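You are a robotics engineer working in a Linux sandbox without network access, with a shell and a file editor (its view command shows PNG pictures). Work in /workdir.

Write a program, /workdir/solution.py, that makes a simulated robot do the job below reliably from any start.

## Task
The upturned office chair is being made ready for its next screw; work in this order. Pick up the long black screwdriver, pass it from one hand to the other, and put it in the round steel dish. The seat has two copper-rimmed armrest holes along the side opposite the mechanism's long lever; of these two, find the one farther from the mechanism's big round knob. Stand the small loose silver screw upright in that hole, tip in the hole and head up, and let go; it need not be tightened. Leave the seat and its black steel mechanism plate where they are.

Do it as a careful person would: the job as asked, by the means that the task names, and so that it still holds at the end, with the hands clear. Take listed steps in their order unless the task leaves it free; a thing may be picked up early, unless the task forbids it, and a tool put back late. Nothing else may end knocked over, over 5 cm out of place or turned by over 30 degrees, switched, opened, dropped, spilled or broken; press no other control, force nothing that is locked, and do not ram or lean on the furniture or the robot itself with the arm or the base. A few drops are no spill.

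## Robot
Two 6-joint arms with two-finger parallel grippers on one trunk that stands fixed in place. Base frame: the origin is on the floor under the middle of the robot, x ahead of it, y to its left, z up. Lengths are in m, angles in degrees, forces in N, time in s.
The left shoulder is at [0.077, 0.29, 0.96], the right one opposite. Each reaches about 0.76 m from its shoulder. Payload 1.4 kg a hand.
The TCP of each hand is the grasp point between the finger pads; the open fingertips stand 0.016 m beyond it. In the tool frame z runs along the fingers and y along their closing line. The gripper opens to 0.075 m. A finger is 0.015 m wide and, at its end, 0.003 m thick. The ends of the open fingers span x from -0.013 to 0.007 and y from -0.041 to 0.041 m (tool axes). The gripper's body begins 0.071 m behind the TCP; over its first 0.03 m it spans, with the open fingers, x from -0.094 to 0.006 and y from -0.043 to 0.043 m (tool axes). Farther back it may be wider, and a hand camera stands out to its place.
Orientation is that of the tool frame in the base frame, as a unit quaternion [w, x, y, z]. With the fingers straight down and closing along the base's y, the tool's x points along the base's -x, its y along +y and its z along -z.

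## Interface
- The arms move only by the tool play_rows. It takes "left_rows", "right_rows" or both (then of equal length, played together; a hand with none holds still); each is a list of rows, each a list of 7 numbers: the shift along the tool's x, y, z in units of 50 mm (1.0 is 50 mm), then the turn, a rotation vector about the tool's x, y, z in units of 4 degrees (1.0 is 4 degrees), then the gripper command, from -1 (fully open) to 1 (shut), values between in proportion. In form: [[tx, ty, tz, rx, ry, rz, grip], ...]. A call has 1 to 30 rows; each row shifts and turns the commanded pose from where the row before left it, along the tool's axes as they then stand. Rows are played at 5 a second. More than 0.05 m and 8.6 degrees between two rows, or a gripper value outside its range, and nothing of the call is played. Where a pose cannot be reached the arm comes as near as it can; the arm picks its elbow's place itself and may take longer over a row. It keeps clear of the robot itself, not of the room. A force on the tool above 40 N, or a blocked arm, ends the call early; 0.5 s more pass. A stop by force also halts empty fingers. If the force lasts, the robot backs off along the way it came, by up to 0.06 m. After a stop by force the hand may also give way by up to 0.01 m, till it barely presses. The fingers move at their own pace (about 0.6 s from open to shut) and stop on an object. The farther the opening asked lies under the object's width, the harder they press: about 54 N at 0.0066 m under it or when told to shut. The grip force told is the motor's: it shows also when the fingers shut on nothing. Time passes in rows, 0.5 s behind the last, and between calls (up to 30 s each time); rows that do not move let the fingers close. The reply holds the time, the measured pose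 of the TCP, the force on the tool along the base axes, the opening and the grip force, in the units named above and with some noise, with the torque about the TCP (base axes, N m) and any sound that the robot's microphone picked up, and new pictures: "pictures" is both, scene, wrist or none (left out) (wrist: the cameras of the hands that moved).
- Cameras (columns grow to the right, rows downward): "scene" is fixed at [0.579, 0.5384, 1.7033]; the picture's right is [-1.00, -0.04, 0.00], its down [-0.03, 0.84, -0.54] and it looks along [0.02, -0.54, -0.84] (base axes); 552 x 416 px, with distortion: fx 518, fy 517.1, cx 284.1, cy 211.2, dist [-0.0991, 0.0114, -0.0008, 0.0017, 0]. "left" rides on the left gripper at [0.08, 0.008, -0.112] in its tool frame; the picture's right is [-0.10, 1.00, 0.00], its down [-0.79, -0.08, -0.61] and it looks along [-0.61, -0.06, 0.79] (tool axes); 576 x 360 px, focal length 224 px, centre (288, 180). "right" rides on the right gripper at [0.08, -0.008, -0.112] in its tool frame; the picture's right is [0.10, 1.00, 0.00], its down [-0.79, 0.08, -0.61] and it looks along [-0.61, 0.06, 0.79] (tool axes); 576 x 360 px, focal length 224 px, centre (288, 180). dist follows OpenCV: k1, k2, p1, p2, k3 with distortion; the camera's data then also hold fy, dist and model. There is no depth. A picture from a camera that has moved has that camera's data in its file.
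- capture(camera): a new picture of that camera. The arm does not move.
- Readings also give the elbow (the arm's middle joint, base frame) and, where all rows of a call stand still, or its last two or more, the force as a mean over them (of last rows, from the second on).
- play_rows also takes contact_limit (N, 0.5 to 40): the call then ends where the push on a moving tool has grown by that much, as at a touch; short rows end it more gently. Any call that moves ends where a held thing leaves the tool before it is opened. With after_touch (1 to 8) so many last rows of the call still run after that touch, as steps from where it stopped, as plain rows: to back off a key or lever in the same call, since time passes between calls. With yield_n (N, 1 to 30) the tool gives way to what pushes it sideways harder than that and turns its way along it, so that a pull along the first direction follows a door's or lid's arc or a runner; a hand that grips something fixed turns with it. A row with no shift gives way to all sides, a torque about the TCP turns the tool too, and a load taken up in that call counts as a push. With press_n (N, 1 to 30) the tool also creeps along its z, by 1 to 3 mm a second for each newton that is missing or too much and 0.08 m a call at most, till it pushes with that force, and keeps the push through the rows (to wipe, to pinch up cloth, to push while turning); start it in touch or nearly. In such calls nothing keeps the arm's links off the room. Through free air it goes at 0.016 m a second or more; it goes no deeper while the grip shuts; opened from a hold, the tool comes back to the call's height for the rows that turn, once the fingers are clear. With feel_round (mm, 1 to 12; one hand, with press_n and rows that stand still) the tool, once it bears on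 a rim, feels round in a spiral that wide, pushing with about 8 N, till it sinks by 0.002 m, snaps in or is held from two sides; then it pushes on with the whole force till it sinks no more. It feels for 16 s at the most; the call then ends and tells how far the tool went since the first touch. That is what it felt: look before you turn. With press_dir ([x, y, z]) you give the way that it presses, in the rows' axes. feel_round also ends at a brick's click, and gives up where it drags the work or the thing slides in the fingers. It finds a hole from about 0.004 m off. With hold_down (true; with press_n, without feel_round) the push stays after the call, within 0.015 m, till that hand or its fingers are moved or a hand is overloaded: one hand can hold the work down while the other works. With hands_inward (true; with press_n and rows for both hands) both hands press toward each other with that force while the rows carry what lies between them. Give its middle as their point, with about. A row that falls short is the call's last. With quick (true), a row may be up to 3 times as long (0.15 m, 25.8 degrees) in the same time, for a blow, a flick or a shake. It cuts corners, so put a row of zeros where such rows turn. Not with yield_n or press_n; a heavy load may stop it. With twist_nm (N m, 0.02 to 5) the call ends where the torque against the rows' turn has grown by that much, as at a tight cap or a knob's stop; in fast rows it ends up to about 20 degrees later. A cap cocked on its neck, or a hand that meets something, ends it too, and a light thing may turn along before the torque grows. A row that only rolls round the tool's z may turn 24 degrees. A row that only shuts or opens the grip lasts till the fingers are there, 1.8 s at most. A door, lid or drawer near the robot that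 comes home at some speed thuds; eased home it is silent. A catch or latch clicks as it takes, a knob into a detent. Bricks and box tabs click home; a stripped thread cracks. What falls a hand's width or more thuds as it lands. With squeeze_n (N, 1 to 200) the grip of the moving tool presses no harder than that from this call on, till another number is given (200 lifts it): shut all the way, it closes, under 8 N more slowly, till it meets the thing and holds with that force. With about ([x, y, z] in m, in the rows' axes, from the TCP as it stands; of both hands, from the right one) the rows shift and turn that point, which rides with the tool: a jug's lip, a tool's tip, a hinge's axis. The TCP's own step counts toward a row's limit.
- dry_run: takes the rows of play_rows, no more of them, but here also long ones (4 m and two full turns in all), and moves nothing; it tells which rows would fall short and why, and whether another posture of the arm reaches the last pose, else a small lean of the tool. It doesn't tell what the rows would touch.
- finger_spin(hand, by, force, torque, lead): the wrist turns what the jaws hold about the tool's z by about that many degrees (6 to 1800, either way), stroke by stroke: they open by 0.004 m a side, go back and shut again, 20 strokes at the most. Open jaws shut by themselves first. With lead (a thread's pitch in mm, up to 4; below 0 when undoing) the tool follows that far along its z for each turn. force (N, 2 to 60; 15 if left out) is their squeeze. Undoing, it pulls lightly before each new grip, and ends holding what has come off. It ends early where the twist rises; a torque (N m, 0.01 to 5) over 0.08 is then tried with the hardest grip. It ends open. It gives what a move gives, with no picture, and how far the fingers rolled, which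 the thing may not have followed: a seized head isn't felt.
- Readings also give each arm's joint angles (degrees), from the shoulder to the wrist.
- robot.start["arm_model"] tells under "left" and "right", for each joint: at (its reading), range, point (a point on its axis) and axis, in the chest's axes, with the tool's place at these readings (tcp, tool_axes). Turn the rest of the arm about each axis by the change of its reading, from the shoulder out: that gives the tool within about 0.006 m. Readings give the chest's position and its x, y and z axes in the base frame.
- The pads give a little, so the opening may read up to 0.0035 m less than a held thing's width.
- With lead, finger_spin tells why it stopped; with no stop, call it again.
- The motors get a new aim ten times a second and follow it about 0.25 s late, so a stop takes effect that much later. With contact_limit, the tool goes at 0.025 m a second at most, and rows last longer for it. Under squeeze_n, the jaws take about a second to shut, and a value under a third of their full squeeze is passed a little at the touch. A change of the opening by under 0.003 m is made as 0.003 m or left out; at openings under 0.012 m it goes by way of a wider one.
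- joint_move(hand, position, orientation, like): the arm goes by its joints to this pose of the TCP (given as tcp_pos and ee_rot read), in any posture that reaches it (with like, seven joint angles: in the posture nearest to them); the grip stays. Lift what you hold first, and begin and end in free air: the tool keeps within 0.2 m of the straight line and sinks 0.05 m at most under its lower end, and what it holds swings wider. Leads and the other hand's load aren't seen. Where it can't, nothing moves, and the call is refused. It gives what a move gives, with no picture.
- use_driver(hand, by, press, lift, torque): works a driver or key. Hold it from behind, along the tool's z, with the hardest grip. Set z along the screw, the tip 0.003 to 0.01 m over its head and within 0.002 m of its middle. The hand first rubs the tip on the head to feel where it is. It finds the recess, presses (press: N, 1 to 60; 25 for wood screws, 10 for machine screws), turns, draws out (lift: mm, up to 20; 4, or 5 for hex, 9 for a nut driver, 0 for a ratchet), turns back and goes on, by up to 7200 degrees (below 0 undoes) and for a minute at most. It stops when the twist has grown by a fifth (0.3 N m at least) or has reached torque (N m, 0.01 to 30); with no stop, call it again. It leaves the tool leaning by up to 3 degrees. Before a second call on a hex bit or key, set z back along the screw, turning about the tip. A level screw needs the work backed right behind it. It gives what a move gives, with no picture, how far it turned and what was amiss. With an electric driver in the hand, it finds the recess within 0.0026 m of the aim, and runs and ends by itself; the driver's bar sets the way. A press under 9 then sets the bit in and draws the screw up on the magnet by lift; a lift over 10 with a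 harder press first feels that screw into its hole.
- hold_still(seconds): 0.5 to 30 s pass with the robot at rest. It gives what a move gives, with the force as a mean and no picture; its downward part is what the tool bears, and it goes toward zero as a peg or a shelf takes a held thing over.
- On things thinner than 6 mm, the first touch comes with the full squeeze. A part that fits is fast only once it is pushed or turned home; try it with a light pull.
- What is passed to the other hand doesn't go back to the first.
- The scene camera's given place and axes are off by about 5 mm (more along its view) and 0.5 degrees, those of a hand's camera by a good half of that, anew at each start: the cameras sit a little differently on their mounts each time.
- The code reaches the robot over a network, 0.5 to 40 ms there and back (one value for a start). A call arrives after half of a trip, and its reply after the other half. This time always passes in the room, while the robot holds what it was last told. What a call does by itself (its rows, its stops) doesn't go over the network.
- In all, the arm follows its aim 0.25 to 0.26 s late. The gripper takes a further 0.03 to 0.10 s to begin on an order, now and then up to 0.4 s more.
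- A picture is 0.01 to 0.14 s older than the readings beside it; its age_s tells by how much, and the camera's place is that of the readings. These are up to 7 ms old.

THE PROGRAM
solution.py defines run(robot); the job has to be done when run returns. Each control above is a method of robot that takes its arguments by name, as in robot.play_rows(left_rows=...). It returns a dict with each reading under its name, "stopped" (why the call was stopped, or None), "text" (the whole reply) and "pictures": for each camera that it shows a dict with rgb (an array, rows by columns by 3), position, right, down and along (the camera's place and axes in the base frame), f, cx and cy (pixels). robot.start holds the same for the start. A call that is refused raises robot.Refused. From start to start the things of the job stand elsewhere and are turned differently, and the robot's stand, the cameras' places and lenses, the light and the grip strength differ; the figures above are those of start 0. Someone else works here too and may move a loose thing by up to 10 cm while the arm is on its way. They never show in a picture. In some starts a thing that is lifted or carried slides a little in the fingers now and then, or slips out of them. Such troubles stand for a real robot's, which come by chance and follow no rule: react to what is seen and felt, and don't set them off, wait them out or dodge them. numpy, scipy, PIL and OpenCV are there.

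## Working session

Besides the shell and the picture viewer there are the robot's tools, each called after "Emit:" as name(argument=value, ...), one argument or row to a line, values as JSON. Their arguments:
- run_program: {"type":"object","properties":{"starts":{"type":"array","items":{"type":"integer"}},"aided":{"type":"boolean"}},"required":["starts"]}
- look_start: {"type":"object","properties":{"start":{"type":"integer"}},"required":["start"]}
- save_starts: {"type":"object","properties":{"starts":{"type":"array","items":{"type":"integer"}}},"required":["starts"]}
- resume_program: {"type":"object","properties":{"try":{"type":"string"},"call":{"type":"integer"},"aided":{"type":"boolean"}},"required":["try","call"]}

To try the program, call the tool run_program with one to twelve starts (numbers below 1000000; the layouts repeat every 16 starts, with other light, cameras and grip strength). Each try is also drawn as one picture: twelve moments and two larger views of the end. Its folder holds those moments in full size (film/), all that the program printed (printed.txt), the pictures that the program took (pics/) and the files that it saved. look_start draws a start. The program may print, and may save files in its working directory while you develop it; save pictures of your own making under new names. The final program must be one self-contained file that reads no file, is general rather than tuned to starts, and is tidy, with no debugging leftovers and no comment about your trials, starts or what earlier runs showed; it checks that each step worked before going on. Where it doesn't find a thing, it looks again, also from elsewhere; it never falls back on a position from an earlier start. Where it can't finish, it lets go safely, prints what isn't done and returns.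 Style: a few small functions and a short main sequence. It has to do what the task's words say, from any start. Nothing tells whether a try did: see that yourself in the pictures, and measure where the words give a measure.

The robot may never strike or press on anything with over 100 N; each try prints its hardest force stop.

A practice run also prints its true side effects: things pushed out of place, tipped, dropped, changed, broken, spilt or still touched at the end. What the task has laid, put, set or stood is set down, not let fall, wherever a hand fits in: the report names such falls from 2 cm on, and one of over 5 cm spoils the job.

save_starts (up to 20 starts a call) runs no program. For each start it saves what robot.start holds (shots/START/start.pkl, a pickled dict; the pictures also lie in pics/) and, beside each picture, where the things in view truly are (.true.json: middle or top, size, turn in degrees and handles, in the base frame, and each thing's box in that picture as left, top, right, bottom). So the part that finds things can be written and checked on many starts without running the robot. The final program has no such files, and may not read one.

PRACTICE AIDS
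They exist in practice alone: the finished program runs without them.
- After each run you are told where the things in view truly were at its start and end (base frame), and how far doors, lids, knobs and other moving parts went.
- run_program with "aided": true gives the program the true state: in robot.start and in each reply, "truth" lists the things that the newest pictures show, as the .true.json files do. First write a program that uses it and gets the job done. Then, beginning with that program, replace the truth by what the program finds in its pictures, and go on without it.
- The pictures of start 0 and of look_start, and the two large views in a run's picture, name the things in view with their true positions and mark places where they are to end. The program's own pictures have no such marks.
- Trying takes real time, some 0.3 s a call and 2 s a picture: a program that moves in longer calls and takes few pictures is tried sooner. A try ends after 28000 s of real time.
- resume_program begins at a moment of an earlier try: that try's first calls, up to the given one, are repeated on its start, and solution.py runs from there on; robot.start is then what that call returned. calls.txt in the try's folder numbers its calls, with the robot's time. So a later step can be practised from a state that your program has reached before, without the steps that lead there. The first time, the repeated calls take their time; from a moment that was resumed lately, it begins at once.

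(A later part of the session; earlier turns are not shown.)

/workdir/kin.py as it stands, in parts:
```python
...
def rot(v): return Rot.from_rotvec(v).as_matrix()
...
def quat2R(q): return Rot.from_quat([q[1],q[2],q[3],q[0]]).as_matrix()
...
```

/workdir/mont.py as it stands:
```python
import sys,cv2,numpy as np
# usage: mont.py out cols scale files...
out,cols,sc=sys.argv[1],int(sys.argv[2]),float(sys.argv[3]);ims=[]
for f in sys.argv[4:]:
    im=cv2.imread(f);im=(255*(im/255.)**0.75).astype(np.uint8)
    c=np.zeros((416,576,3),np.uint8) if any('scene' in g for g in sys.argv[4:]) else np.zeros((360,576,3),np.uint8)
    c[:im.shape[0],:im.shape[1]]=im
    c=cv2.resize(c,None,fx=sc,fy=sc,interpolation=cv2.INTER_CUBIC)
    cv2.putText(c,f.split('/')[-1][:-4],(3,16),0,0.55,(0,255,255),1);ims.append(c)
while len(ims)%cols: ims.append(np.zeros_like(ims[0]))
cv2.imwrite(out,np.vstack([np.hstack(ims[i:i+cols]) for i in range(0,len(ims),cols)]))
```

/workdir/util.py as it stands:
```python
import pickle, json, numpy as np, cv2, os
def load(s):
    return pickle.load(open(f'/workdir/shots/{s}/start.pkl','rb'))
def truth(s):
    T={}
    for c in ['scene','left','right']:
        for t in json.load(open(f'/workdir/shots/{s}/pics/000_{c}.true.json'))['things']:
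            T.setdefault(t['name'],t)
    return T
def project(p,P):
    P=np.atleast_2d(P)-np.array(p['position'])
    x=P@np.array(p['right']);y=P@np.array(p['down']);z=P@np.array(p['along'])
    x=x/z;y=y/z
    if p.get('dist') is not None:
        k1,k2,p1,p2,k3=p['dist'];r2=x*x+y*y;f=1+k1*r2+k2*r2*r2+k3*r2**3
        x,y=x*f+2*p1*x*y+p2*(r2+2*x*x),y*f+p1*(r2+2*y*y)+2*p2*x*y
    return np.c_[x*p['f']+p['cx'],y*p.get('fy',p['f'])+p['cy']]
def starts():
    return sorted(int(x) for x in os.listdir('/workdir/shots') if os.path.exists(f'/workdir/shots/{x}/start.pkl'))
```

Emit:
run_program(
  starts=[4,11],
  aided=true,
)

```text
start 4: the program ran to its end; ended at 61 s after 25 calls; force stops 0; side effects: none; picture: runs/003_start4/film.png
truly, at the start (base frame, m): black screwdriver middle [0.601, -0.08, 0.831], turned -84.0 degrees; screw dish middle [0.636, 0.219, 0.772], turned 1.0 degrees; loose screw middle [0.535, 0.015, 0.83], turned 164.0 degrees; chair seat middle [0.743, -0.13, 0.788], turned -90.0 degrees; chair mechanism middle [0.736, -0.119, 0.84], turned -90.0 degrees; castor socket middle [0.388, -0.066, 1.229], turned to -0.0 degrees (shut 0.0, open 360.0); castor socket middle [0.583, -0.425, 1.229], turned to -0.0 degrees (shut 0.0, open 360.0); leverless-side knobless-end plate screw middle [0.661, -0.014, 0.824], turned 90.0 degrees; castor socket middle [0.67, 0.231, 1.229], turned to -0.0 degrees (shut 0.0, open 360.0)
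truly, at the end (base frame, m): black screwdriver middle [0.601, -0.08, 0.831], turned -84.0 degrees; screw dish middle [0.636, 0.219, 0.772], turned 1.0 degrees; loose screw middle [0.535, 0.015, 0.83], turned 164.0 degrees; chair seat middle [0.743, -0.13, 0.788], turned -90.0 degrees; chair mechanism middle [0.736, -0.119, 0.84], turned -90.0 degrees; leverless-side knobless-end plate screw middle [0.661, -0.014, 0.824], turned 90.0 degrees; leatherette sheet middle [0.753, 0.424, 0.75], its own corners [[0.482, 0.6, 0.738], [0.529, 0.232, 0.751], [1.01, 0.242, 0.75], [1.03, 0.62, 0.75]], 100% lying open; lever-side knobless-end plate screw middle [0.811, -0.014, 0.818], turned -91.0 degrees; castor socket middle [0.67, 0.231, 1.229], turned to -0.0 degrees (shut 0.0, open 360.0); castor socket middle [0.583, -0.425, 1.229], turned to -0.0 degrees (shut 0.0, open 360.0); tilt tension knob middle [0.733, -0.197, 0.912], turned to 720.0 degrees (shut 0.0, open 1800.0); tilt housing middle [0.735, -0.138, 0.877], turned to -0.0 degrees (shut 0.0, open 12.0); tilt lock middle [0.786, -0.112, 0.852], slid to 0.0 (shut 0.0, open 0.012); castor socket middle [0.388, -0.066, 1.229], turned to -0.0 degrees (shut 0.0, open 360.0); cream curtain cloth middle [0.763, 0.6, 0.751], its own corners [[0.501, 0.8, 0.714], [0.494, 0.429, 0.744], [1.019, 0.44, 0.751], [1.043, 0.804, 0.75]], 99% lying open
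truly, parts that move: castor socket turns from 0 (shut) to 360 (open) degrees: -0 at the start, -0 to -0 on the way, -0 at the end; castor socket turns from 0 (shut) to 360 (open) degrees: -0 at the start, -0 to -0 on the way, -0 at the end; castor socket turns from 0 (shut) to 360 (open) degrees: -0 at the start, -0 to -0 on the way, -0 at the end; tilt housing turns from 0 (shut) to 12 (open) degrees: -0 at the start, -0 to -0 on the way, -0 at the end; tilt tension knob turns from 0 (shut) to 1800 (open) degrees: 720 at the start, 720 to 720 on the way, 720 at the end; castor socket turns from 0 (shut) to 360 (open) degrees: -0 at the start, -0 to -0 on the way, -0 at the end; tilt lock slides from 0 (shut) to 12 (open) mm: 0 at the start, 0 to 0 on the way, 0 at the end; gas lift slides from 0 (shut) to 100 (open) mm: 70 at the start, 70 to 70 on the way, 70 at the end

start 11: the program ran to its end; ended at 61 s after 25 calls; force stops 0; side effects: none; picture: runs/003_start11/film.png
truly, at the start (base frame, m): black screwdriver middle [0.601, -0.18, 0.831], turned -84.0 degrees; screw dish middle [0.66, 0.135, 0.772], turned -105.0 degrees; loose screw middle [0.695, -0.012, 0.83], turned -51.0 degrees; chair seat middle [0.743, -0.23, 0.788], turned -90.0 degrees; chair mechanism middle [0.736, -0.219, 0.84], turned -90.0 degrees; castor socket middle [0.388, -0.166, 1.229], turned to -0.0 degrees (shut 0.0, open 360.0)
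truly, at the end (base frame, m): black screwdriver middle [0.601, -0.18, 0.831], turned -84.0 degrees; screw dish middle [0.66, 0.135, 0.772], turned -105.0 degrees; loose screw middle [0.695, -0.012, 0.83], turned -51.0 degrees; chair seat middle [0.743, -0.23, 0.788], turned -90.0 degrees; chair mechanism middle [0.736, -0.219, 0.84], turned -90.0 degrees; leatherette sheet middle [0.753, 0.324, 0.75], its own corners [[0.482, 0.5, 0.738], [0.529, 0.132, 0.751], [1.01, 0.142, 0.75], [1.03, 0.52, 0.75]], 100% lying open; leverless-side knobless-end plate screw middle [0.661, -0.114, 0.824], turned 90.0 degrees; lever-side knobless-end plate screw middle [0.811, -0.114, 0.818], turned -91.0 degrees; castor socket middle [0.388, -0.166, 1.229], turned to -0.0 degrees (shut 0.0, open 360.0); castor socket middle [0.67, 0.131, 1.229], turned to -0.0 degrees (shut 0.0, open 360.0); tilt tension knob middle [0.733, -0.297, 0.912], turned to 720.0 degrees (shut 0.0, open 1800.0); tilt housing middle [0.735, -0.238, 0.877], turned to -0.0 degrees (shut 0.0, open 12.0); cream curtain cloth middle [0.763, 0.5, 0.751], its own corners [[0.501, 0.7, 0.714], [0.494, 0.329, 0.744], [1.019, 0.34, 0.751], [1.043, 0.704, 0.75]], 99% lying open; tilt lock middle [0.786, -0.212, 0.852], slid to 0.0 (shut 0.0, open 0.012); gas lift middle [0.733, -0.211, 1.113], slid to 0.07 (shut 0.0, open 0.1)
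truly, parts that move: castor socket turns from 0 (shut) to 360 (open) degrees: -0 at the start, -0 to -0 on the way, -0 at the end; tilt housing turns from 0 (shut) to 12 (open) degrees: -0 at the start, -0 to -0 on the way, -0 at the end; tilt tension knob turns from 0 (shut) to 1800 (open) degrees: 720 at the start, 720 to 720 on the way, 720 at the end; tilt lock slides from 0 (shut) to 12 (open) mm: 0 at the start, 0 to 0 on the way, 0 at the end; gas lift slides from 0 (shut) to 100 (open) mm: 70 at the start, 70 to 70 on the way, 70 at the end; star base turns from 0 (shut) to 360 (open) degrees: 40 at the start, 40 to 40 on the way, 40 at the end; height lever turns from 0 (shut) to 7 (open) degrees: -0 at the start, -0 to -0 on the way, -0 at the end; castor socket turns from 0 (shut) to 360 (open) degrees: -0 at the start, -0 to -0 on the way, -0 at the end
```

```bash
cd /workdir/runs/003_start11; cat printed.txt; cd pics; ls *_right.png *_left.png | tr '\n' ' '; python3 ../../../mont.py /workdir/viz/a.png 4 0.75 $(ls *_right.png | tail -n +2) $(ls *_left.png | tail -n +2)
```

```text
000_left.png 000_right.png 003_right.png 005_right.png 006_right.png 007_right.png 009_right.png 010_right.png 012_right.png 013_right.png 015_right.png 016_right.png 017_right.png 019_right.png 020_right.png 023_left.png 024_left.png 025_left.png 027_left.png 028_left.png 029_left.png 031_left.png 033_left.png 034_left.png 
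```

View /workdir/viz/a.png

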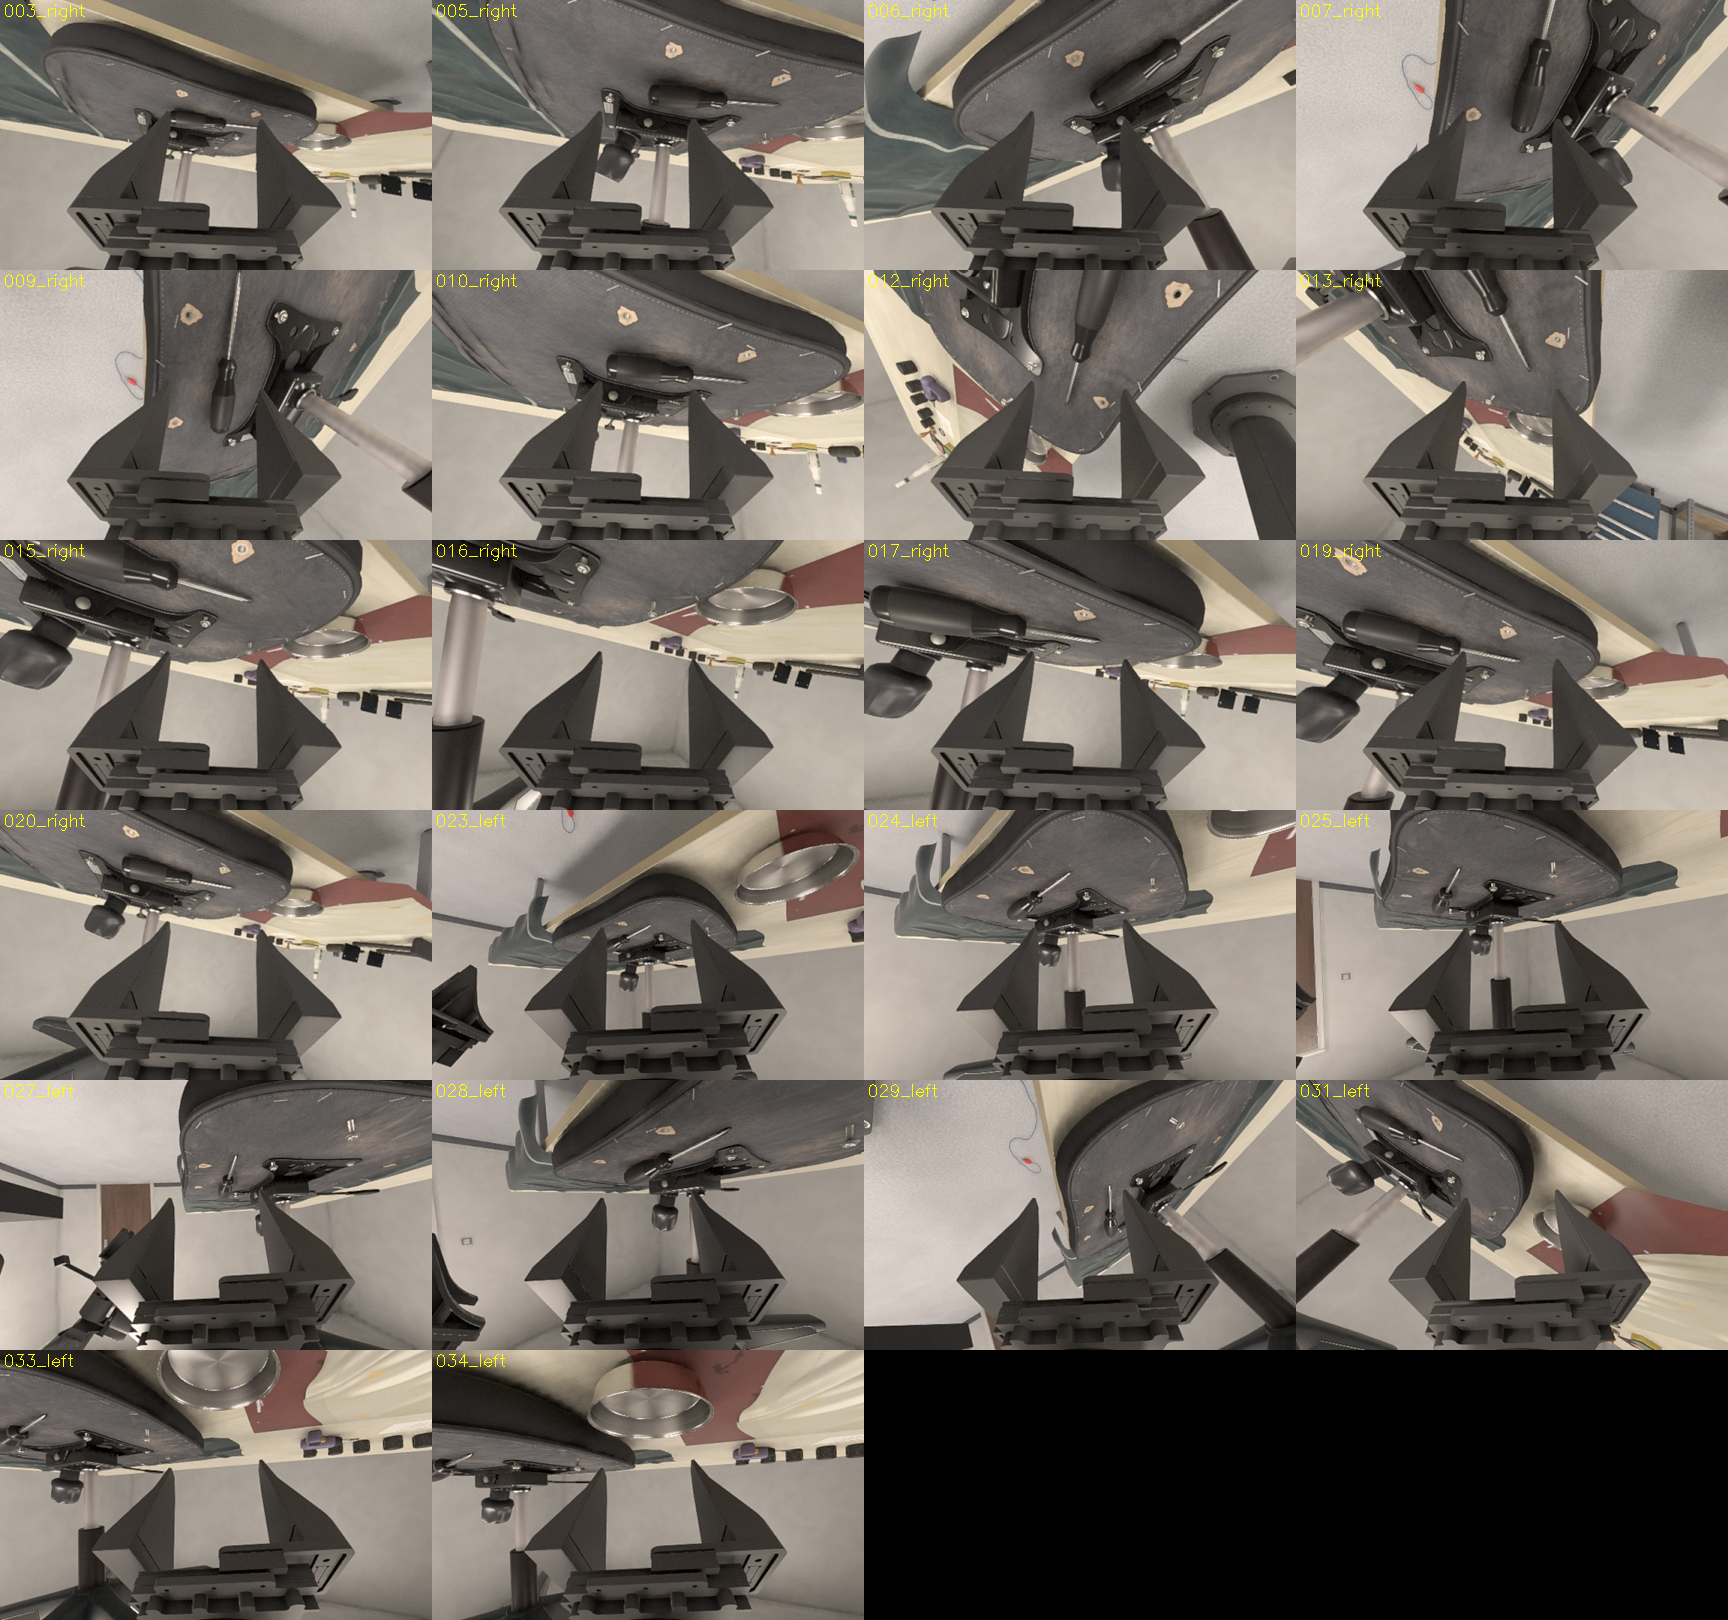

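```bash
cd /workdir; cat > lm.py <<'E'
from util import *
from kin import *
from scipy import ndimage as ndi
from scipy.optimize import least_squares
from scipy.spatial import cKDTree
def camR(p): return Rot.from_matrix(np.array([p['right'],p['down'],p['along']]).T).as_matrix()
def proj(R,t,P,f=223.5):
    X=(P-t)@R; return X[:,:2]/np.maximum(X[:,2:],1e-3)*f+[287.5,179.5]
def blobs(rgb):
    im=cv2.GaussianBlur(rgb.astype(np.float32),(0,0),0.8);g=im.mean(2)
    bg=cv2.medianBlur(g.astype(np.uint8),31).astype(np.float32)
    op=cv2.morphologyEx(g,cv2.MORPH_OPEN,cv2.getStructuringElement(cv2.MORPH_ELLIPSE,(25,25)))
    base=np.maximum(op,np.minimum(bg,op+25))
    c=(g-base)/(base+25)
    lab,n=ndi.label(c>0.3,np.ones((3,3)));out=[]
    for i,sl in enumerate(ndi.find_objects(lab),1):
        m=lab[sl]==i
        if m.sum()<3 or m.sum()>1500 or c[sl][m].max()<0.45: continue
        m=ndi.binary_fill_holes(m)
        y,x=np.nonzero(m);col=im[sl][m].mean(0)
        out.append([x.mean()+sl[1].start,y.mean()+sl[0].start,m.sum(),(col[0]-col[2])/(col[0]+col[2])])
    return np.array(out)
def views(run):
    L=pickle.load(open(f'/workdir/runs/{run}/log.pkl','rb'))
    c=np.array([t for t in L[0]['o']['truth'] if t['name']=='chair seat'][0]['centre']);c[2]=0.82
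    return [dict(run=run,i=i,h=l['h'],o=l['o'],p=l['o']['pictures'][l['h']],c=c,model=L[0]['o']['arm_model'][l['h']]) for i,l in enumerate(L) if i and l['h'] in l['o']['pictures']]
def ortho(rgb,R,t,res=0.0005,z=0):
    xs=0.24-np.arange(int(0.49/res))*res;ys=0.28-np.arange(int(0.56/res))*res
    X,Y=np.meshgrid(xs,ys,indexing='ij');P=np.c_[X.ravel(),Y.ravel(),np.full(X.size,z)]
    uv=proj(R,t,P).astype(np.float32)
    return cv2.remap(rgb,uv[:,0].reshape(X.shape),uv[:,1].reshape(X.shape),cv2.INTER_CUBIC)
def align(v,M,B):
    R0=camR(v['p']);t0=v['p']['position']-v['c'];tcp=np.array(v['o'][v['h']+'_tcp_pos'])-v['c']
    tree=cKDTree(B[:,:2]);rng=np.random.default_rng(0)
    def pose(x):
        D=rot(x[:3]);return D@R0,tcp+D@(t0-tcp)+x[3:]
    S=np.r_[[0.06]*3,[0.007]*3]
    X=rng.normal(size=(6000,6))*S
    def score(x,s):
        u=proj(*pose(x),M);d,_=tree.query(u);return np.exp(-d**2/2/s**2).sum()-0.03*((x/S)**2).sum()
    Ds=rot(X[:,:3]);Rs=Ds@R0;ts=tcp+Ds@(t0-tcp)+X[:,3:]
    Y=np.einsum('nmi,nij->nmj',M[None]-ts[:,None],Rs);U=Y[...,:2]/np.maximum(Y[...,2:],1e-3)*223.5+[287.5,179.5]
    sc=np.exp(-tree.query(U)[0]**2/2/36).sum(1)
    best=[]
    for x in X[np.argsort(-sc)[:15]]:
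        for gate in (12,6,3):
            d,j=tree.query(proj(*pose(x),M));k=d<gate
            x=least_squares(lambda x:np.r_[(proj(*pose(x),M[k])-B[j[k],:2]).ravel(),x/S],x,loss='soft_l1').x
        best.append((score(x,1.5),x))
    s,x=max(best,key=lambda b:b[0]);return s,x,pose(x)
E
python3 -c "
from lm import *
np.set_printoptions(precision=1,suppress=True,linewidth=200)
M=np.array([[-0.193,0.098,0],[-0.194,-0.029,0],[-0.082,0.116,0.011],[-0.082,-0.094,0.011],[0.068,0.116,0.006],[0.185,0.097,0]])
V=views('003_start11')+views('003_start4')
ims=[]
for n in [1,4,5,6,16,22+4]:
    v=V[n];B=blobs(v['p']['rgb']);s,x,(R,t)=align(v,M,B)
    print(n,len(B),round(s,1),np.degrees(x[:3]),x[3:]*1000)
    im=(255*(v['p']['rgb']/255.)**0.75).astype(np.uint8)
    for b in B: cv2.circle(im,(int(b[0]),int(b[1])),5,(0,255,0),1)
    for b in proj(R,t,M): cv2.circle(im,(int(b[0]),int(b[1])),8,(255,0,0),1)
    ims.append(im)
cv2.imwrite('viz/a.png',np.vstack([np.hstack(ims[:3]),np.hstack(ims[3:])])[:,:,::-1])
"
```

```text
1 55 2.8 [-2.6  6.2 -0.3] [ 9.3  0.8 -1.2]
4 35 4.7 [-3.6 -0.6  4. ] [-0.3  0.4 -5.9]
5 62 3.0 [-2.8  4.7  1.7] [6.1 0.4 2.2]
6 55 2.8 [ 1.  -0.5  0.2] [-6.6 12.5  1.2]
16 66 5.3 [-1.8 -0.4  0.7] [-2.8  1.8  4.7]
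26 47 4.5 [ 2.   0.9 -1.9] [ 2.1 -6.8  0.3]
```

View /workdir/viz/a.png

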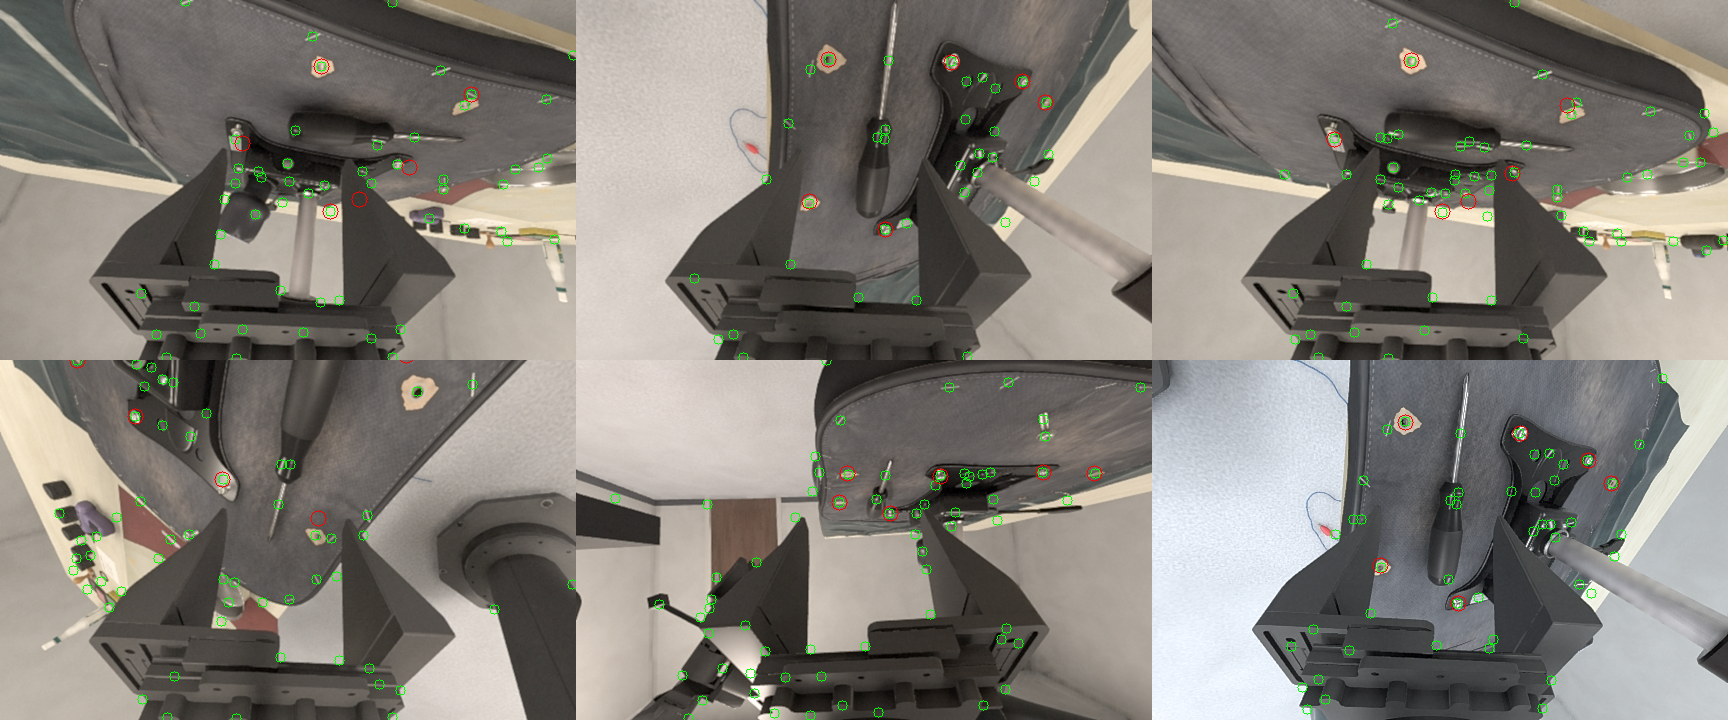

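```bash
cd /workdir; python3 -c "
from lm import *
np.set_printoptions(precision=4,suppress=True,linewidth=200)
M=np.array([[-0.193,0.098,0],[-0.194,-0.029,0],[-0.082,0.116,0.011],[-0.082,-0.094,0.011],[0.068,0.116,0.006],[0.185,0.097,0]])
V=views('003_start11')+views('003_start4')
ims=[]
for n in [4,14,16,26,22+14,22+15]:
    v=V[n];B=blobs(v['p']['rgb']);s,x,(R,t)=align(v,M,B)
    print(n,len(B),round(s,1),np.degrees(x[:3]),x[3:]*1000)
    D=np.c_[(B[:,:2]-[287.5,179.5])/223.5,np.ones(len(B))]@R.T;P=t-D*(t[2]/D[:,2:])
    k=(D[:,2]<-0.15)&(abs(P[:,0])<0.235)&(abs(P[:,1])<0.265)&((abs(P[:,0])>0.17)|(abs(P[:,1])>0.2))
    print(np.round(P[k,:2]*1000).astype(int).tolist())
    im=ortho((255*(v['p']['rgb']/255.)**0.75).astype(np.uint8),R,t,0.001)
    ims.append(im)
cv2.imwrite('viz/a.png',np.vstack([np.hstack(ims[:3]),np.hstack(ims[3:])])[:,:,::-1])
"
```

```text
4 35 4.7 [-3.6239 -0.6076  4.0102] [-0.2879  0.4458 -5.888 ]
[[-193, 98], [-205, 90], [189, 97], [-218, 50], [-233, 2], [-194, -32], [-206, -122]]
14 64 5.6 [-1.8907 -0.2964 -0.062 ] [-4.3604 -2.9193  4.8431]
[[-165, 261], [-208, 200], [-141, 238], [-192, 98], [-205, 90], [-37, 216], [48, 262], [0, 207], [-194, -28], [185, 98], [189, -89], [194, -167], [122, -257], [145, -238]]
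16 66 5.3 [-1.815  -0.4007  0.6897] [-2.7784  1.8284  4.6974]
[[-220, 249], [-105, 245], [-142, 238], [-3, 250], [-40, 212], [-209, 200], [-229, 141], [-227, 101], [-192, 97], [187, 96], [-194, -33]]
26 47 4.5 [ 1.967   0.9184 -1.8623] [ 2.1282 -6.8331  0.2524]
[[164, 240], [-193, 98], [-206, 90], [209, 163], [-218, 51], [190, 97], [-223, 18], [-217, 19], [-193, -31], [-196, -90], [61, -230], [62, -255], [-214, -140], [-235, -219]]
36 61 4.6 [ 4.8083 -1.9861 -2.4948] [ 0.9853 -3.2906  1.112 ]
[[-173, 258], [-228, 167], [-209, 200], [-141, 239], [-219, 143], [-197, 131], [-193, 97], [50, 263], [-194, -28], [197, -90], [193, -160], [121, -253]]
37 53 4.3 [ 4.5533 -2.1848 -2.7958] [ 4.0445 -6.0567  3.2847]
[[-221, 192], [-206, 198], [-137, 236], [-100, 243], [-220, 142], [-205, 135], [-194, 98], [-193, -31], [230, -86], [166, -240], [194, -223]]
```

View /workdir/viz/a.png

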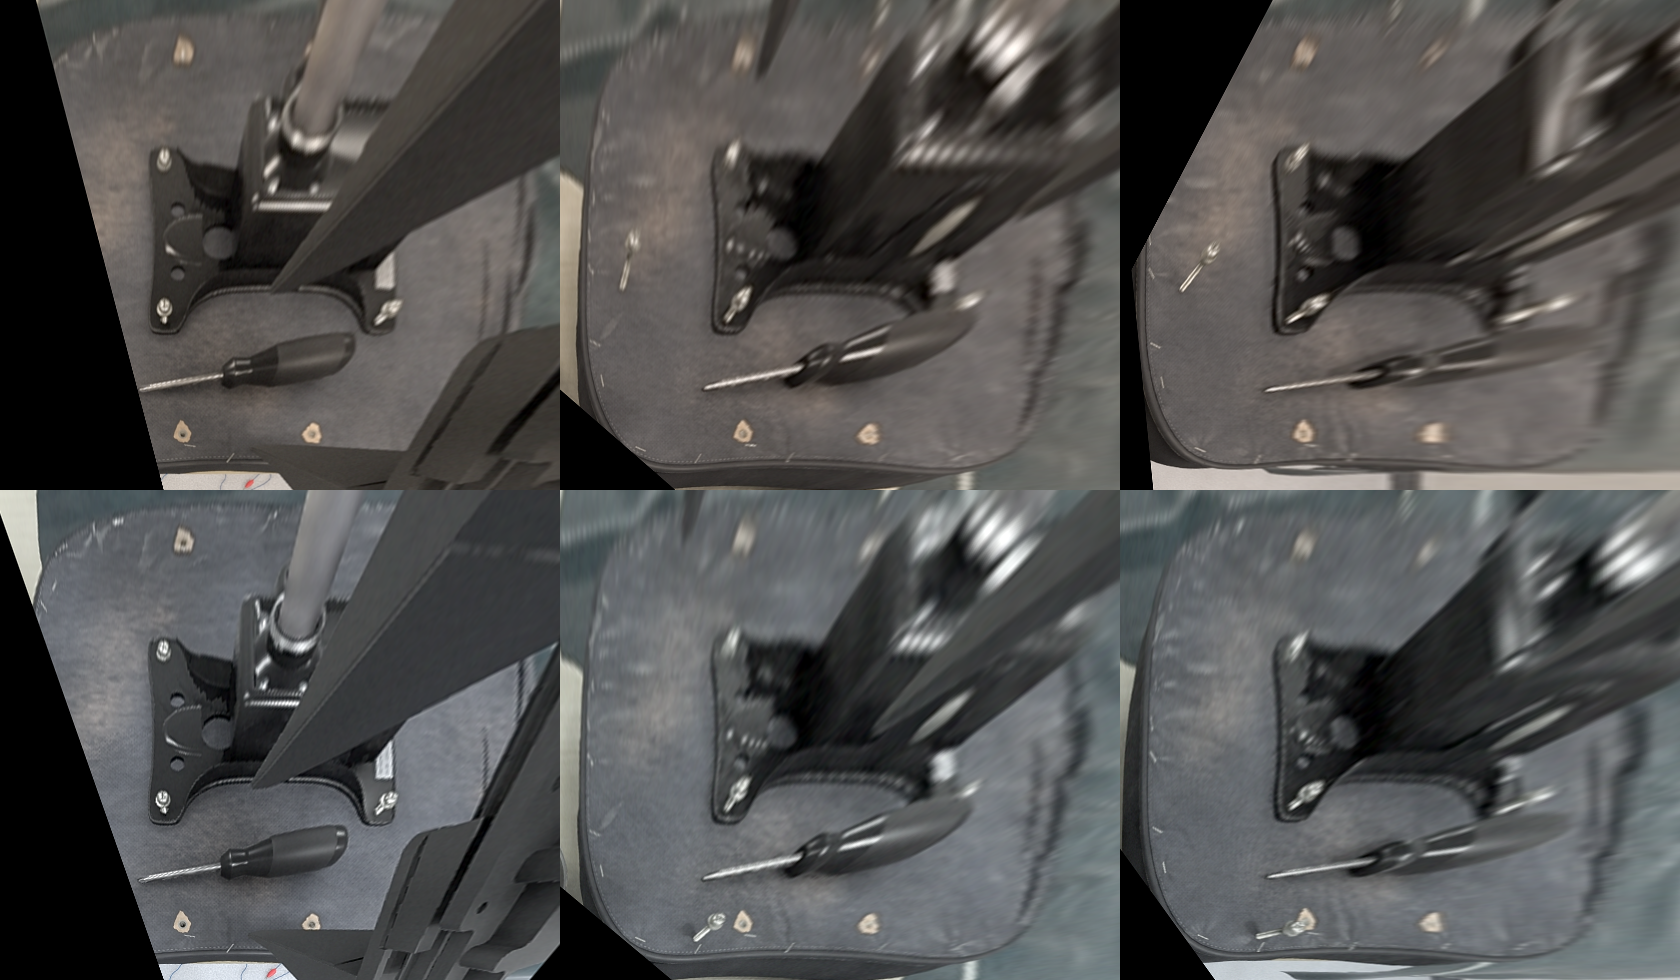

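```bash
cd /workdir; cat > ba.py <<'E'
from lm import *
np.set_printoptions(precision=1,suppress=True,linewidth=200)
M=np.array([[-193,98,0],[-194,-29,0],[-82,116,11],[-82,-94,11],[68,116,6],[185,97,0],[185,-29,0],[-205,90,0],[-218,50,0],[-219,142,0],[-208,200,0],[-141,238,0],[-103,244,0],[-3,250,0],[209,163,0],[164,240,0]])/1000
V=views('003_start11')+views('003_start4')
mask=np.zeros((360,576),np.uint8)
cv2.fillPoly(mask,[np.array([[229,145],[238,150],[232,255],[335,255],[335,150],[350,145],[470,265],[420,360],[150,360],[85,270]])],1)
for v in V:
    B=blobs(v['p']['rgb']);v['B']=B[mask[B[:,1].astype(int),B[:,0].astype(int)]==0]
    v['s'],v['x'],(v['R'],v['t'])=align(v,M,v['B'])
    print(v['run'],v['i'],v['h'],round(v['s'],1),np.degrees(v['x'][:3]),v['x'][3:]*1000)
pickle.dump((M,V),open('ba0.pkl','wb'))
import itertools
pts=[]
for n,v in enumerate(V):
    if v['s']<6: continue
    B=v['B'];D=np.c_[(B[:,:2]-[287.5,179.5])/223.5,np.ones(len(B))]@v['R'].T;P=v['t']-D*(v['t'][2]/D[:,2:])
    k=(D[:,2]/np.linalg.norm(D,axis=1)<-0.25)&(abs(P[:,0])<0.228)&(abs(P[:,1])<0.258)&((abs(P[:,0])>0.17)|(abs(P[:,1])>0.2))
    pts+=list(P[k,:2])
pts=np.array(pts)*1000
from scipy.cluster.hierarchy import fclusterdata
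l=fclusterdata(pts,4,criterion='distance')
print([(np.median(pts[l==i],0).round().tolist(),int((l==i).sum())) for i in set(l) if (l==i).sum()>=3])
E
python3 ba.py
```

```text
003_start11 3 right 4.2 [-3.2 -0.5  3.7] [ 4.7 -0.9 -4.8]
003_start11 4 right 5.6 [-4.  -1.1  4. ] [ 3.4  3.4 -5.5]
003_start11 5 right 3.8 [-2.9  0.4  3.9] [ 2.9  0.8 -6.6]
003_start11 6 right 3.4 [-3.2  0.4  4. ] [-0.6 -1.2 -2.8]
003_start11 7 right 6.5 [-3.7 -0.3  4. ] [-0.5  0.7 -4.3]
003_start11 8 right 5.7 [-3.9 -0.8  3.5] [ 4.9  1.7 -5.6]
003_start11 9 right 5.8 [-3.3 -2.   3.7] [ 2.3  6.2 -6.3]
003_start11 10 right 6.4 [-3.2 -1.5  3.8] [ 4.2  1.6 -2.7]
003_start11 11 right 5.0 [-3.4 -1.8  3.3] [ 5.3  3.6 -8. ]
003_start11 12 right 3.7 [-6.7 -4.9 -1.8] [ 2.2  9.4 -5.9]
003_start11 13 right 4.6 [-4.2 -4.4  5. ] [ 1.4  3.7 -2.9]
003_start11 14 right 6.6 [-3.7 -1.9  4.2] [ 6.1  0.6 -6.3]
003_start11 15 right 4.6 [-5.3 -1.6  2.5] [ 6.4  6.6 -4.3]
003_start11 17 left 3.6 [10.8  0.2 -7.7] [-14.5  -0.4   2.4]
003_start11 18 left 8.5 [-2.  -0.3 -0.1] [-3.9 -3.   4.4]
003_start11 19 left 7.0 [-2.  -0.5 -0.4] [-3.4 -0.   7.1]
003_start11 20 left 8.7 [-1.8 -0.3  0.6] [-1.6  1.8  5. ]
003_start11 21 left 5.2 [-1.8 -0.1 -0. ] [-3.1 -0.8  1.6]
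003_start11 22 left 6.5 [-2.3 -0.4  0.4] [-4.6 -2.8  2.3]
003_start11 23 left 4.7 [-2.1 -1.6  0.5] [-3.1 -3.6  3.7]
003_start11 24 left 4.5 [-2.1 -1.2  0.3] [-5.7 -1.1 10.5]
003_start11 25 left 3.0 [ -1.3   3.3 -11. ] [12.1 -2.3 -9.9]
003_start4 3 right 4.6 [ 2.6  1.  -1.6] [ 4.6 -1.1 -5.7]
003_start4 4 right 6.6 [ 1.7  0.1 -1.5] [ 0.4  2.4 -2.5]
003_start4 5 right 3.9 [ 2.4  1.  -1.6] [ 0.8 -1.   1.1]
003_start4 6 right 4.7 [ 2.2  0.9 -1.6] [ 2.9 -7.6  0.8]
003_start4 7 right 8.3 [ 1.9  1.1 -1.8] [ 2.4 -7.   1.7]
003_start4 8 right 5.1 [ 3.4 -1.   0.4] [ 3.2 -1.6 -5.9]
003_start4 9 right 4.6 [-0.3  0.3 -2.2] [-2.5 -0.9 -5.1]
003_start4 10 right 5.3 [ 1.6  1.4 -1.4] [-0.8 -4.3 -4.6]
003_start4 11 right 4.1 [-2.   1.6 -1. ] [ 1.9  6.3 -6. ]
003_start4 12 right 4.6 [ 0.7  2.1 -0.8] [ 5.8 -0.6 -4.4]
003_start4 13 right 4.6 [-6.   1.  -0.2] [-10.4  -0.7  -0.1]
003_start4 14 right 6.6 [ 1.8  0.8 -1.2] [ 2.7 -3.2 -5.5]
003_start4 15 right 6.1 [ 1.9  1.2 -0.7] [ 4.6 -0.5 -5.6]
003_start4 17 left 2.3 [ 0.4 -4.6 -1. ] [ -6.3 -10.9 -25.8]
003_start4 18 left 7.0 [ 4.8 -1.9 -2.5] [ 1.4 -3.9  1. ]
003_start4 19 left 6.5 [ 3.9 -2.5 -2.5] [ 3.1 -6.   0.4]
003_start4 20 left 6.8 [ 2.5 -3.5 -3. ] [ 3.5 -4.6 -0.5]
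003_start4 21 left 5.0 [ 4.6 -2.7 -1.7] [ 3.4 -4.8 -2.2]
003_start4 22 left 5.4 [ 3.6 -1.  -3.8] [-0.7 -6.   3.3]
003_start4 23 left 5.5 [ 4.5 -1.6 -3.1] [ 0.2 -5.1 -0.4]
003_start4 24 left 3.8 [ 5.4 -0.3 -3.9] [1.4 1.4 8.4]
003_start4 25 left 3.3 [ 2.9  0.6 -3. ] [-4.1  5.6 -0.6]
[([-38.0, 212.0], 4), ([-194.0, -29.0], 11), ([-217.0, 50.0], 7), ([-104.0, 244.0], 4), ([-141.0, 238.0], 7), ([-205.0, 90.0], 7), ([-193.0, 97.0], 14), ([-208.0, 200.0], 8), ([-219.0, 143.0], 8), ([188.0, 97.0], 4)]
```

```bash
cd /workdir; cat > ba2.py <<'E'
from lm import *
np.set_printoptions(precision=1,suppress=True,linewidth=200)
M,V=pickle.load(open('ba0.pkl','rb'))
groups={}
for v in V:
    k=v['k']=Kin(v['model']);o=v['o'];h=v['h']
    v['q'],_=k.ik(np.array(o[h+'_tcp_pos']),quat2R(o[h+'_ee_rot']),np.radians(np.array(o[h+'_joint angles'])[IDX]))
    p,R,P,A=k.fk(v['q']);v['Rc']=camR(v['p']);v['tc']=v['p']['position']-v['c'];v['tcp']=p-v['c']
    # twist jacobian about tcp: rot(3), trans(3)
    J=np.zeros((6,18));J[:3,:6]=A.T;J[3:,:6]=np.cross(A,p-P).T
    J[:3,6:9]=R;J[3:,9:12]=R;J[3:,12:15]=np.eye(3);J[:3,15:18]=np.eye(3)
    v['J']=J;groups.setdefault((v['run'],h),[]).append(v)
def pose(v,x):
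    D=rot(x[:3]);return D@v['Rc'],v['tcp']+D@(v['tc']-v['tcp'])+x[3:]
SV=np.r_[[0.004]*3,[0.001]*3]
def fit(G,S,M):
    good=[v for v in G if v['s']>4.5]
    th=least_squares(lambda t:np.r_[np.concatenate([(v['J']@t-v['x'])/np.r_[[0.01]*3,[0.003]*3] for v in good]),t/S],np.zeros(18),loss='cauchy').x
    for gate in (8,5,4):
        for v in G:
            d,j=cKDTree(v['B'][:,:2]).query(proj(*pose(v,v['J']@th),M));v['m']=np.nonzero(d<gate)[0];v['uv']=v['B'][j[d<gate],:2]
        f=lambda t:np.concatenate([(proj(*pose(v,v['J']@t),M[v['m']])-v['uv']).ravel() for v in G])
        th=least_squares(lambda t:np.r_[f(t),t/S],th,loss='soft_l1').x
    r=f(th);return th,len(r)//2,np.sqrt((r**2).mean()),np.median(abs(r))
e=1e-6
for nm,S in [('joint+cam',np.r_[[0.04]*6,[0.005]*3,[0.003]*3,[e]*3,[e]*3]),('world+cam',np.r_[[e]*6,[0.005]*3,[0.003]*3,[0.01]*3,[0.05]*3]),('world+tool',np.r_[[e]*6,[0.04]*3,[0.005]*3,[0.01]*3,[0.05]*3]),('joint+tool+base',np.r_[[0.04]*6,[0.02]*3,[0.005]*3,[0.01]*3,[e]*3]),('all',np.r_[[0.02]*6,[0.02]*3,[0.005]*3,[0.01]*3,[0.05]*3])]:
    print(nm)
    for g,G in groups.items():
        th,n,rms,med=fit(G,S,M)
        print('  ',g,n,round(rms,2),round(med,2),'q',np.degrees(th[:6]),'tool',np.degrees(th[6:9]),th[9:12]*1000,'w',th[12:15]*1000,np.degrees(th[15:]))
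        for v in G: v['x2']=v['J']@th
pickle.dump((M,V),open('ba1.pkl','wb'))
E
python3 ba2.py
```

```text
joint+cam
   ('003_start11', 'right') 71 1.54 0.99 q [ 0.8  0.5 -0.  -0.4  1.8 -5. ] tool [-0.2  0.1 -0. ] [-1.8  1.9  2.1] w [ 0.  0. -0.] [-0. -0.  0.]
   ('003_start11', 'left') 50 1.36 0.81 q [-0.4 -0.2  1.5 -2.7 -1.9  1.3] tool [-0.3 -0.2 -0. ] [ 0.1 -0.5 -7.9] w [-0.  0.  0.] [-0. -0.  0.]
   ('003_start4', 'right') 77 1.52 1.0 q [-0.9  0.8  0.4 -1.  -1.3  1.7] tool [-0.2  0.1  0. ] [-1.8  1.4 -4.2] w [ 0. -0. -0.] [-0. -0.  0.]
   ('003_start4', 'left') 49 1.49 1.0 q [ 0.5  0.6 -0.3 -0.2  0.6 -4.7] tool [-0.4  0.3  0. ] [-3.  -1.6 -1.7] w [ 0. -0.  0.] [ 0. -0.  0.]
world+cam
   ('003_start11', 'right') 73 1.49 0.86 q [-0.  0.  0.  0.  0. -0.] tool [ 0.5  0.1 -1.7] [-3.  -1.6  1.4] w [ 1.1  3.5 -5.5] [-3.1 -1.1  2.5]
   ('003_start11', 'left') 46 1.25 0.74 q [ 0.  0.  0.  0. -0.  0.] tool [ 0.2  0.1 -0.1] [ -1.1  -1.4 -11.5] w [ 2.4 -4.6 -4.6] [-2.2 -0.3  0.3]
   ('003_start4', 'right') 75 1.43 0.92 q [ 0.  0.  0.  0. -0.  0.] tool [-0.3 -0.   2.5] [-1.6  3.1 -4.4] w [ 3.3 -5.2 -8. ] [0.8 0.3 0.6]
   ('003_start4', 'left') 51 1.35 0.91 q [-0.  0.  0.  0. -0. -0.] tool [-0.2 -0.4  4.1] [-1.2  2.  -3.3] w [ 2.7 -6.5 -3.5] [ 1.4 -0.2 -0.2]
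world+tool
   ('003_start11', 'right') 75 1.52 0.86 q [-0.  0.  0.  0.  0. -0.] tool [ 0.4  0.2 -3. ] [-3.  -1.7  1.3] w [ 1.   3.4 -5.4] [-2.4 -0.9  1.4]
   ('003_start11', 'left') 47 1.36 0.84 q [ 0.  0.  0.  0. -0.  0.] tool [ 0.3  0.1 -0.4] [ -1.4  -0.5 -10.2] w [ 1.7 -4.6 -4.5] [-2.2 -0.6  0.1]
   ('003_start4', 'right') 76 1.45 0.94 q [ 0.  0.  0.  0. -0.  0.] tool [-0.3  0.1  3.4] [-2.1  2.8 -5.4] w [ 3.5 -4.5 -9.2] [ 0.2 -0.1  1.3]
   ('003_start4', 'left') 52 1.38 0.9 q [-0.  0.  0.  0. -0. -0.] tool [-0.2 -0.5  4.6] [-1.   1.8 -3.6] w [ 3.  -6.5 -3.6] [1.2 0.  0.2]
joint+tool+base
   ('003_start11', 'right') 77 1.57 1.08 q [ 0.3 -0.8  0.5  0.2  1.5 -4.6] tool [-0.1  0.1 -0.7] [-2.7  1.7 -0. ] w [ 3.7  5.  -8.8] [-0. -0.  0.]
   ('003_start11', 'left') 52 1.33 0.9 q [ 0.2  0.4  1.5 -3.5 -2.3  1.5] tool [-0.7  0.2 -0.3] [-1.  -1.1 -6.6] w [1.2 8.9 5.1] [ 0. -0.  0.]
   ('003_start4', 'right') 78 1.5 0.79 q [-0.4  0.5 -1.1  0.7 -1.   1.8] tool [-0.3  0.1  0.3] [-2.1  1.  -4.6] w [ 1.1 -4.7 -9.5] [ 0. -0.  0.]
   ('003_start4', 'left') 54 1.27 0.87 q [ 0.7 -0.2  3.  -2.   1.1 -4. ] tool [-0.5 -0.6  0.7] [-0.4 -3.2 -2.9] w [12.4 -5.2 10.8] [ 0. -0.  0.]
all
   ('003_start11', 'right') 75 1.37 0.86 q [-0.4  0.2 -0.   0.8  1.1 -1.5] tool [ 0.1  0.2 -1.4] [-3.2 -0.5  3.6] w [ 1.5  9.6 -0.9] [-1.3 -1.6  2.3]
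   ('003_start11', 'left') 52 1.16 0.61 q [-0.   0.5 -0.4 -1.  -3.9  1.4] tool [-0.5 -0.  -1.5] [-0.7  0.6 -7.2] w [ 2.8  8.1 -1.8] [ 1.8 -2.   0.2]
   ('003_start4', 'right') 79 1.41 0.87 q [-0.6  0.5 -0.3  1.5 -1.1  1.6] tool [-0.2  0.3  1.3] [-3.3  1.6 -1.2] w [ 4.4 -0.6 -1.3] [ 0.2 -1.9  0.7]
   ('003_start4', 'left') 53 1.21 0.8 q [ 0.6 -0.   1.   0.6  0.7 -2. ] tool [-0.4 -0.5  2.3] [-0.9 -0.6 -4. ] w [12.2 -5.7  4. ] [ 0.4 -1.2  0.1]
```

```bash
cd /workdir; cat > ba3.py <<'E'
from lm import *
M,V=pickle.load(open('ba1.pkl','rb'))
def pose(v,x):
    D=rot(x[:3]);return D@v['Rc'],v['tcp']+D@(v['tc']-v['tcp'])+x[3:]
SV=np.r_[[0.01]*3,[0.002]*3]
res=0.0004
xs=0.24-np.arange(int(0.49/res))*res;ys=0.28-np.arange(int(0.56/res))*res
X,Y=np.meshgrid(xs,ys,indexing='ij');P=np.c_[X.ravel(),Y.ravel(),np.zeros(X.size)]
acc=np.zeros(X.shape+(3,));W=np.zeros(X.shape)
mask=np.ones((360,576),np.float32)
cv2.fillPoly(mask,[np.array([[229,145],[238,150],[232,255],[335,255],[335,150],[350,145],[470,265],[420,360],[150,360],[85,270]])],0)
for v in V:
    x=v['x2']
    for gate in (6,3):
        d,j=cKDTree(v['B'][:,:2]).query(proj(*pose(v,x),M));k=d<gate
        x=least_squares(lambda x:np.r_[(proj(*pose(v,x),M[k])-v['B'][j[k],:2]).ravel()/0.5,(x-v['x2'])/SV],x,loss='soft_l1').x
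    v['R'],v['t']=R,t=pose(v,x)
    if k.sum()<5: continue
    uv=proj(R,t,P).astype(np.float32);u,w=uv[:,0].reshape(X.shape),uv[:,1].reshape(X.shape)
    im=cv2.remap(v['p']['rgb'],u,w,cv2.INTER_CUBIC).astype(float)
    d=np.linalg.norm(P-t,axis=1).reshape(X.shape)
    wt=cv2.remap(mask,u,w,cv2.INTER_LINEAR)*(t[2]/d**2)**8
    acc+=im*wt[...,None];W+=wt
im=(255*(acc/np.maximum(W,1e-30)[...,None]/255)**0.75).astype(np.uint8)
pickle.dump((M,V),open('ba2.pkl','wb'))
for g in range(-24,29,2):
    c=int((0.28-g/100)/res);r=int((0.24-g/100)/res)
    cv2.putText(im,str(g*10),(c-12,im.shape[0]-4),0,0.4,(255,255,0),1);cv2.line(im,(c,im.shape[0]-25),(c,im.shape[0]-15),(255,255,0))
    cv2.putText(im,str(g*10),(2,r+4),0,0.4,(255,255,0),1);cv2.line(im,(40,r),(50,r),(255,255,0))
cv2.imwrite('viz/a.png',im[:,:,::-1])
E
python3 ba3.py
```

```text
(no output)
```

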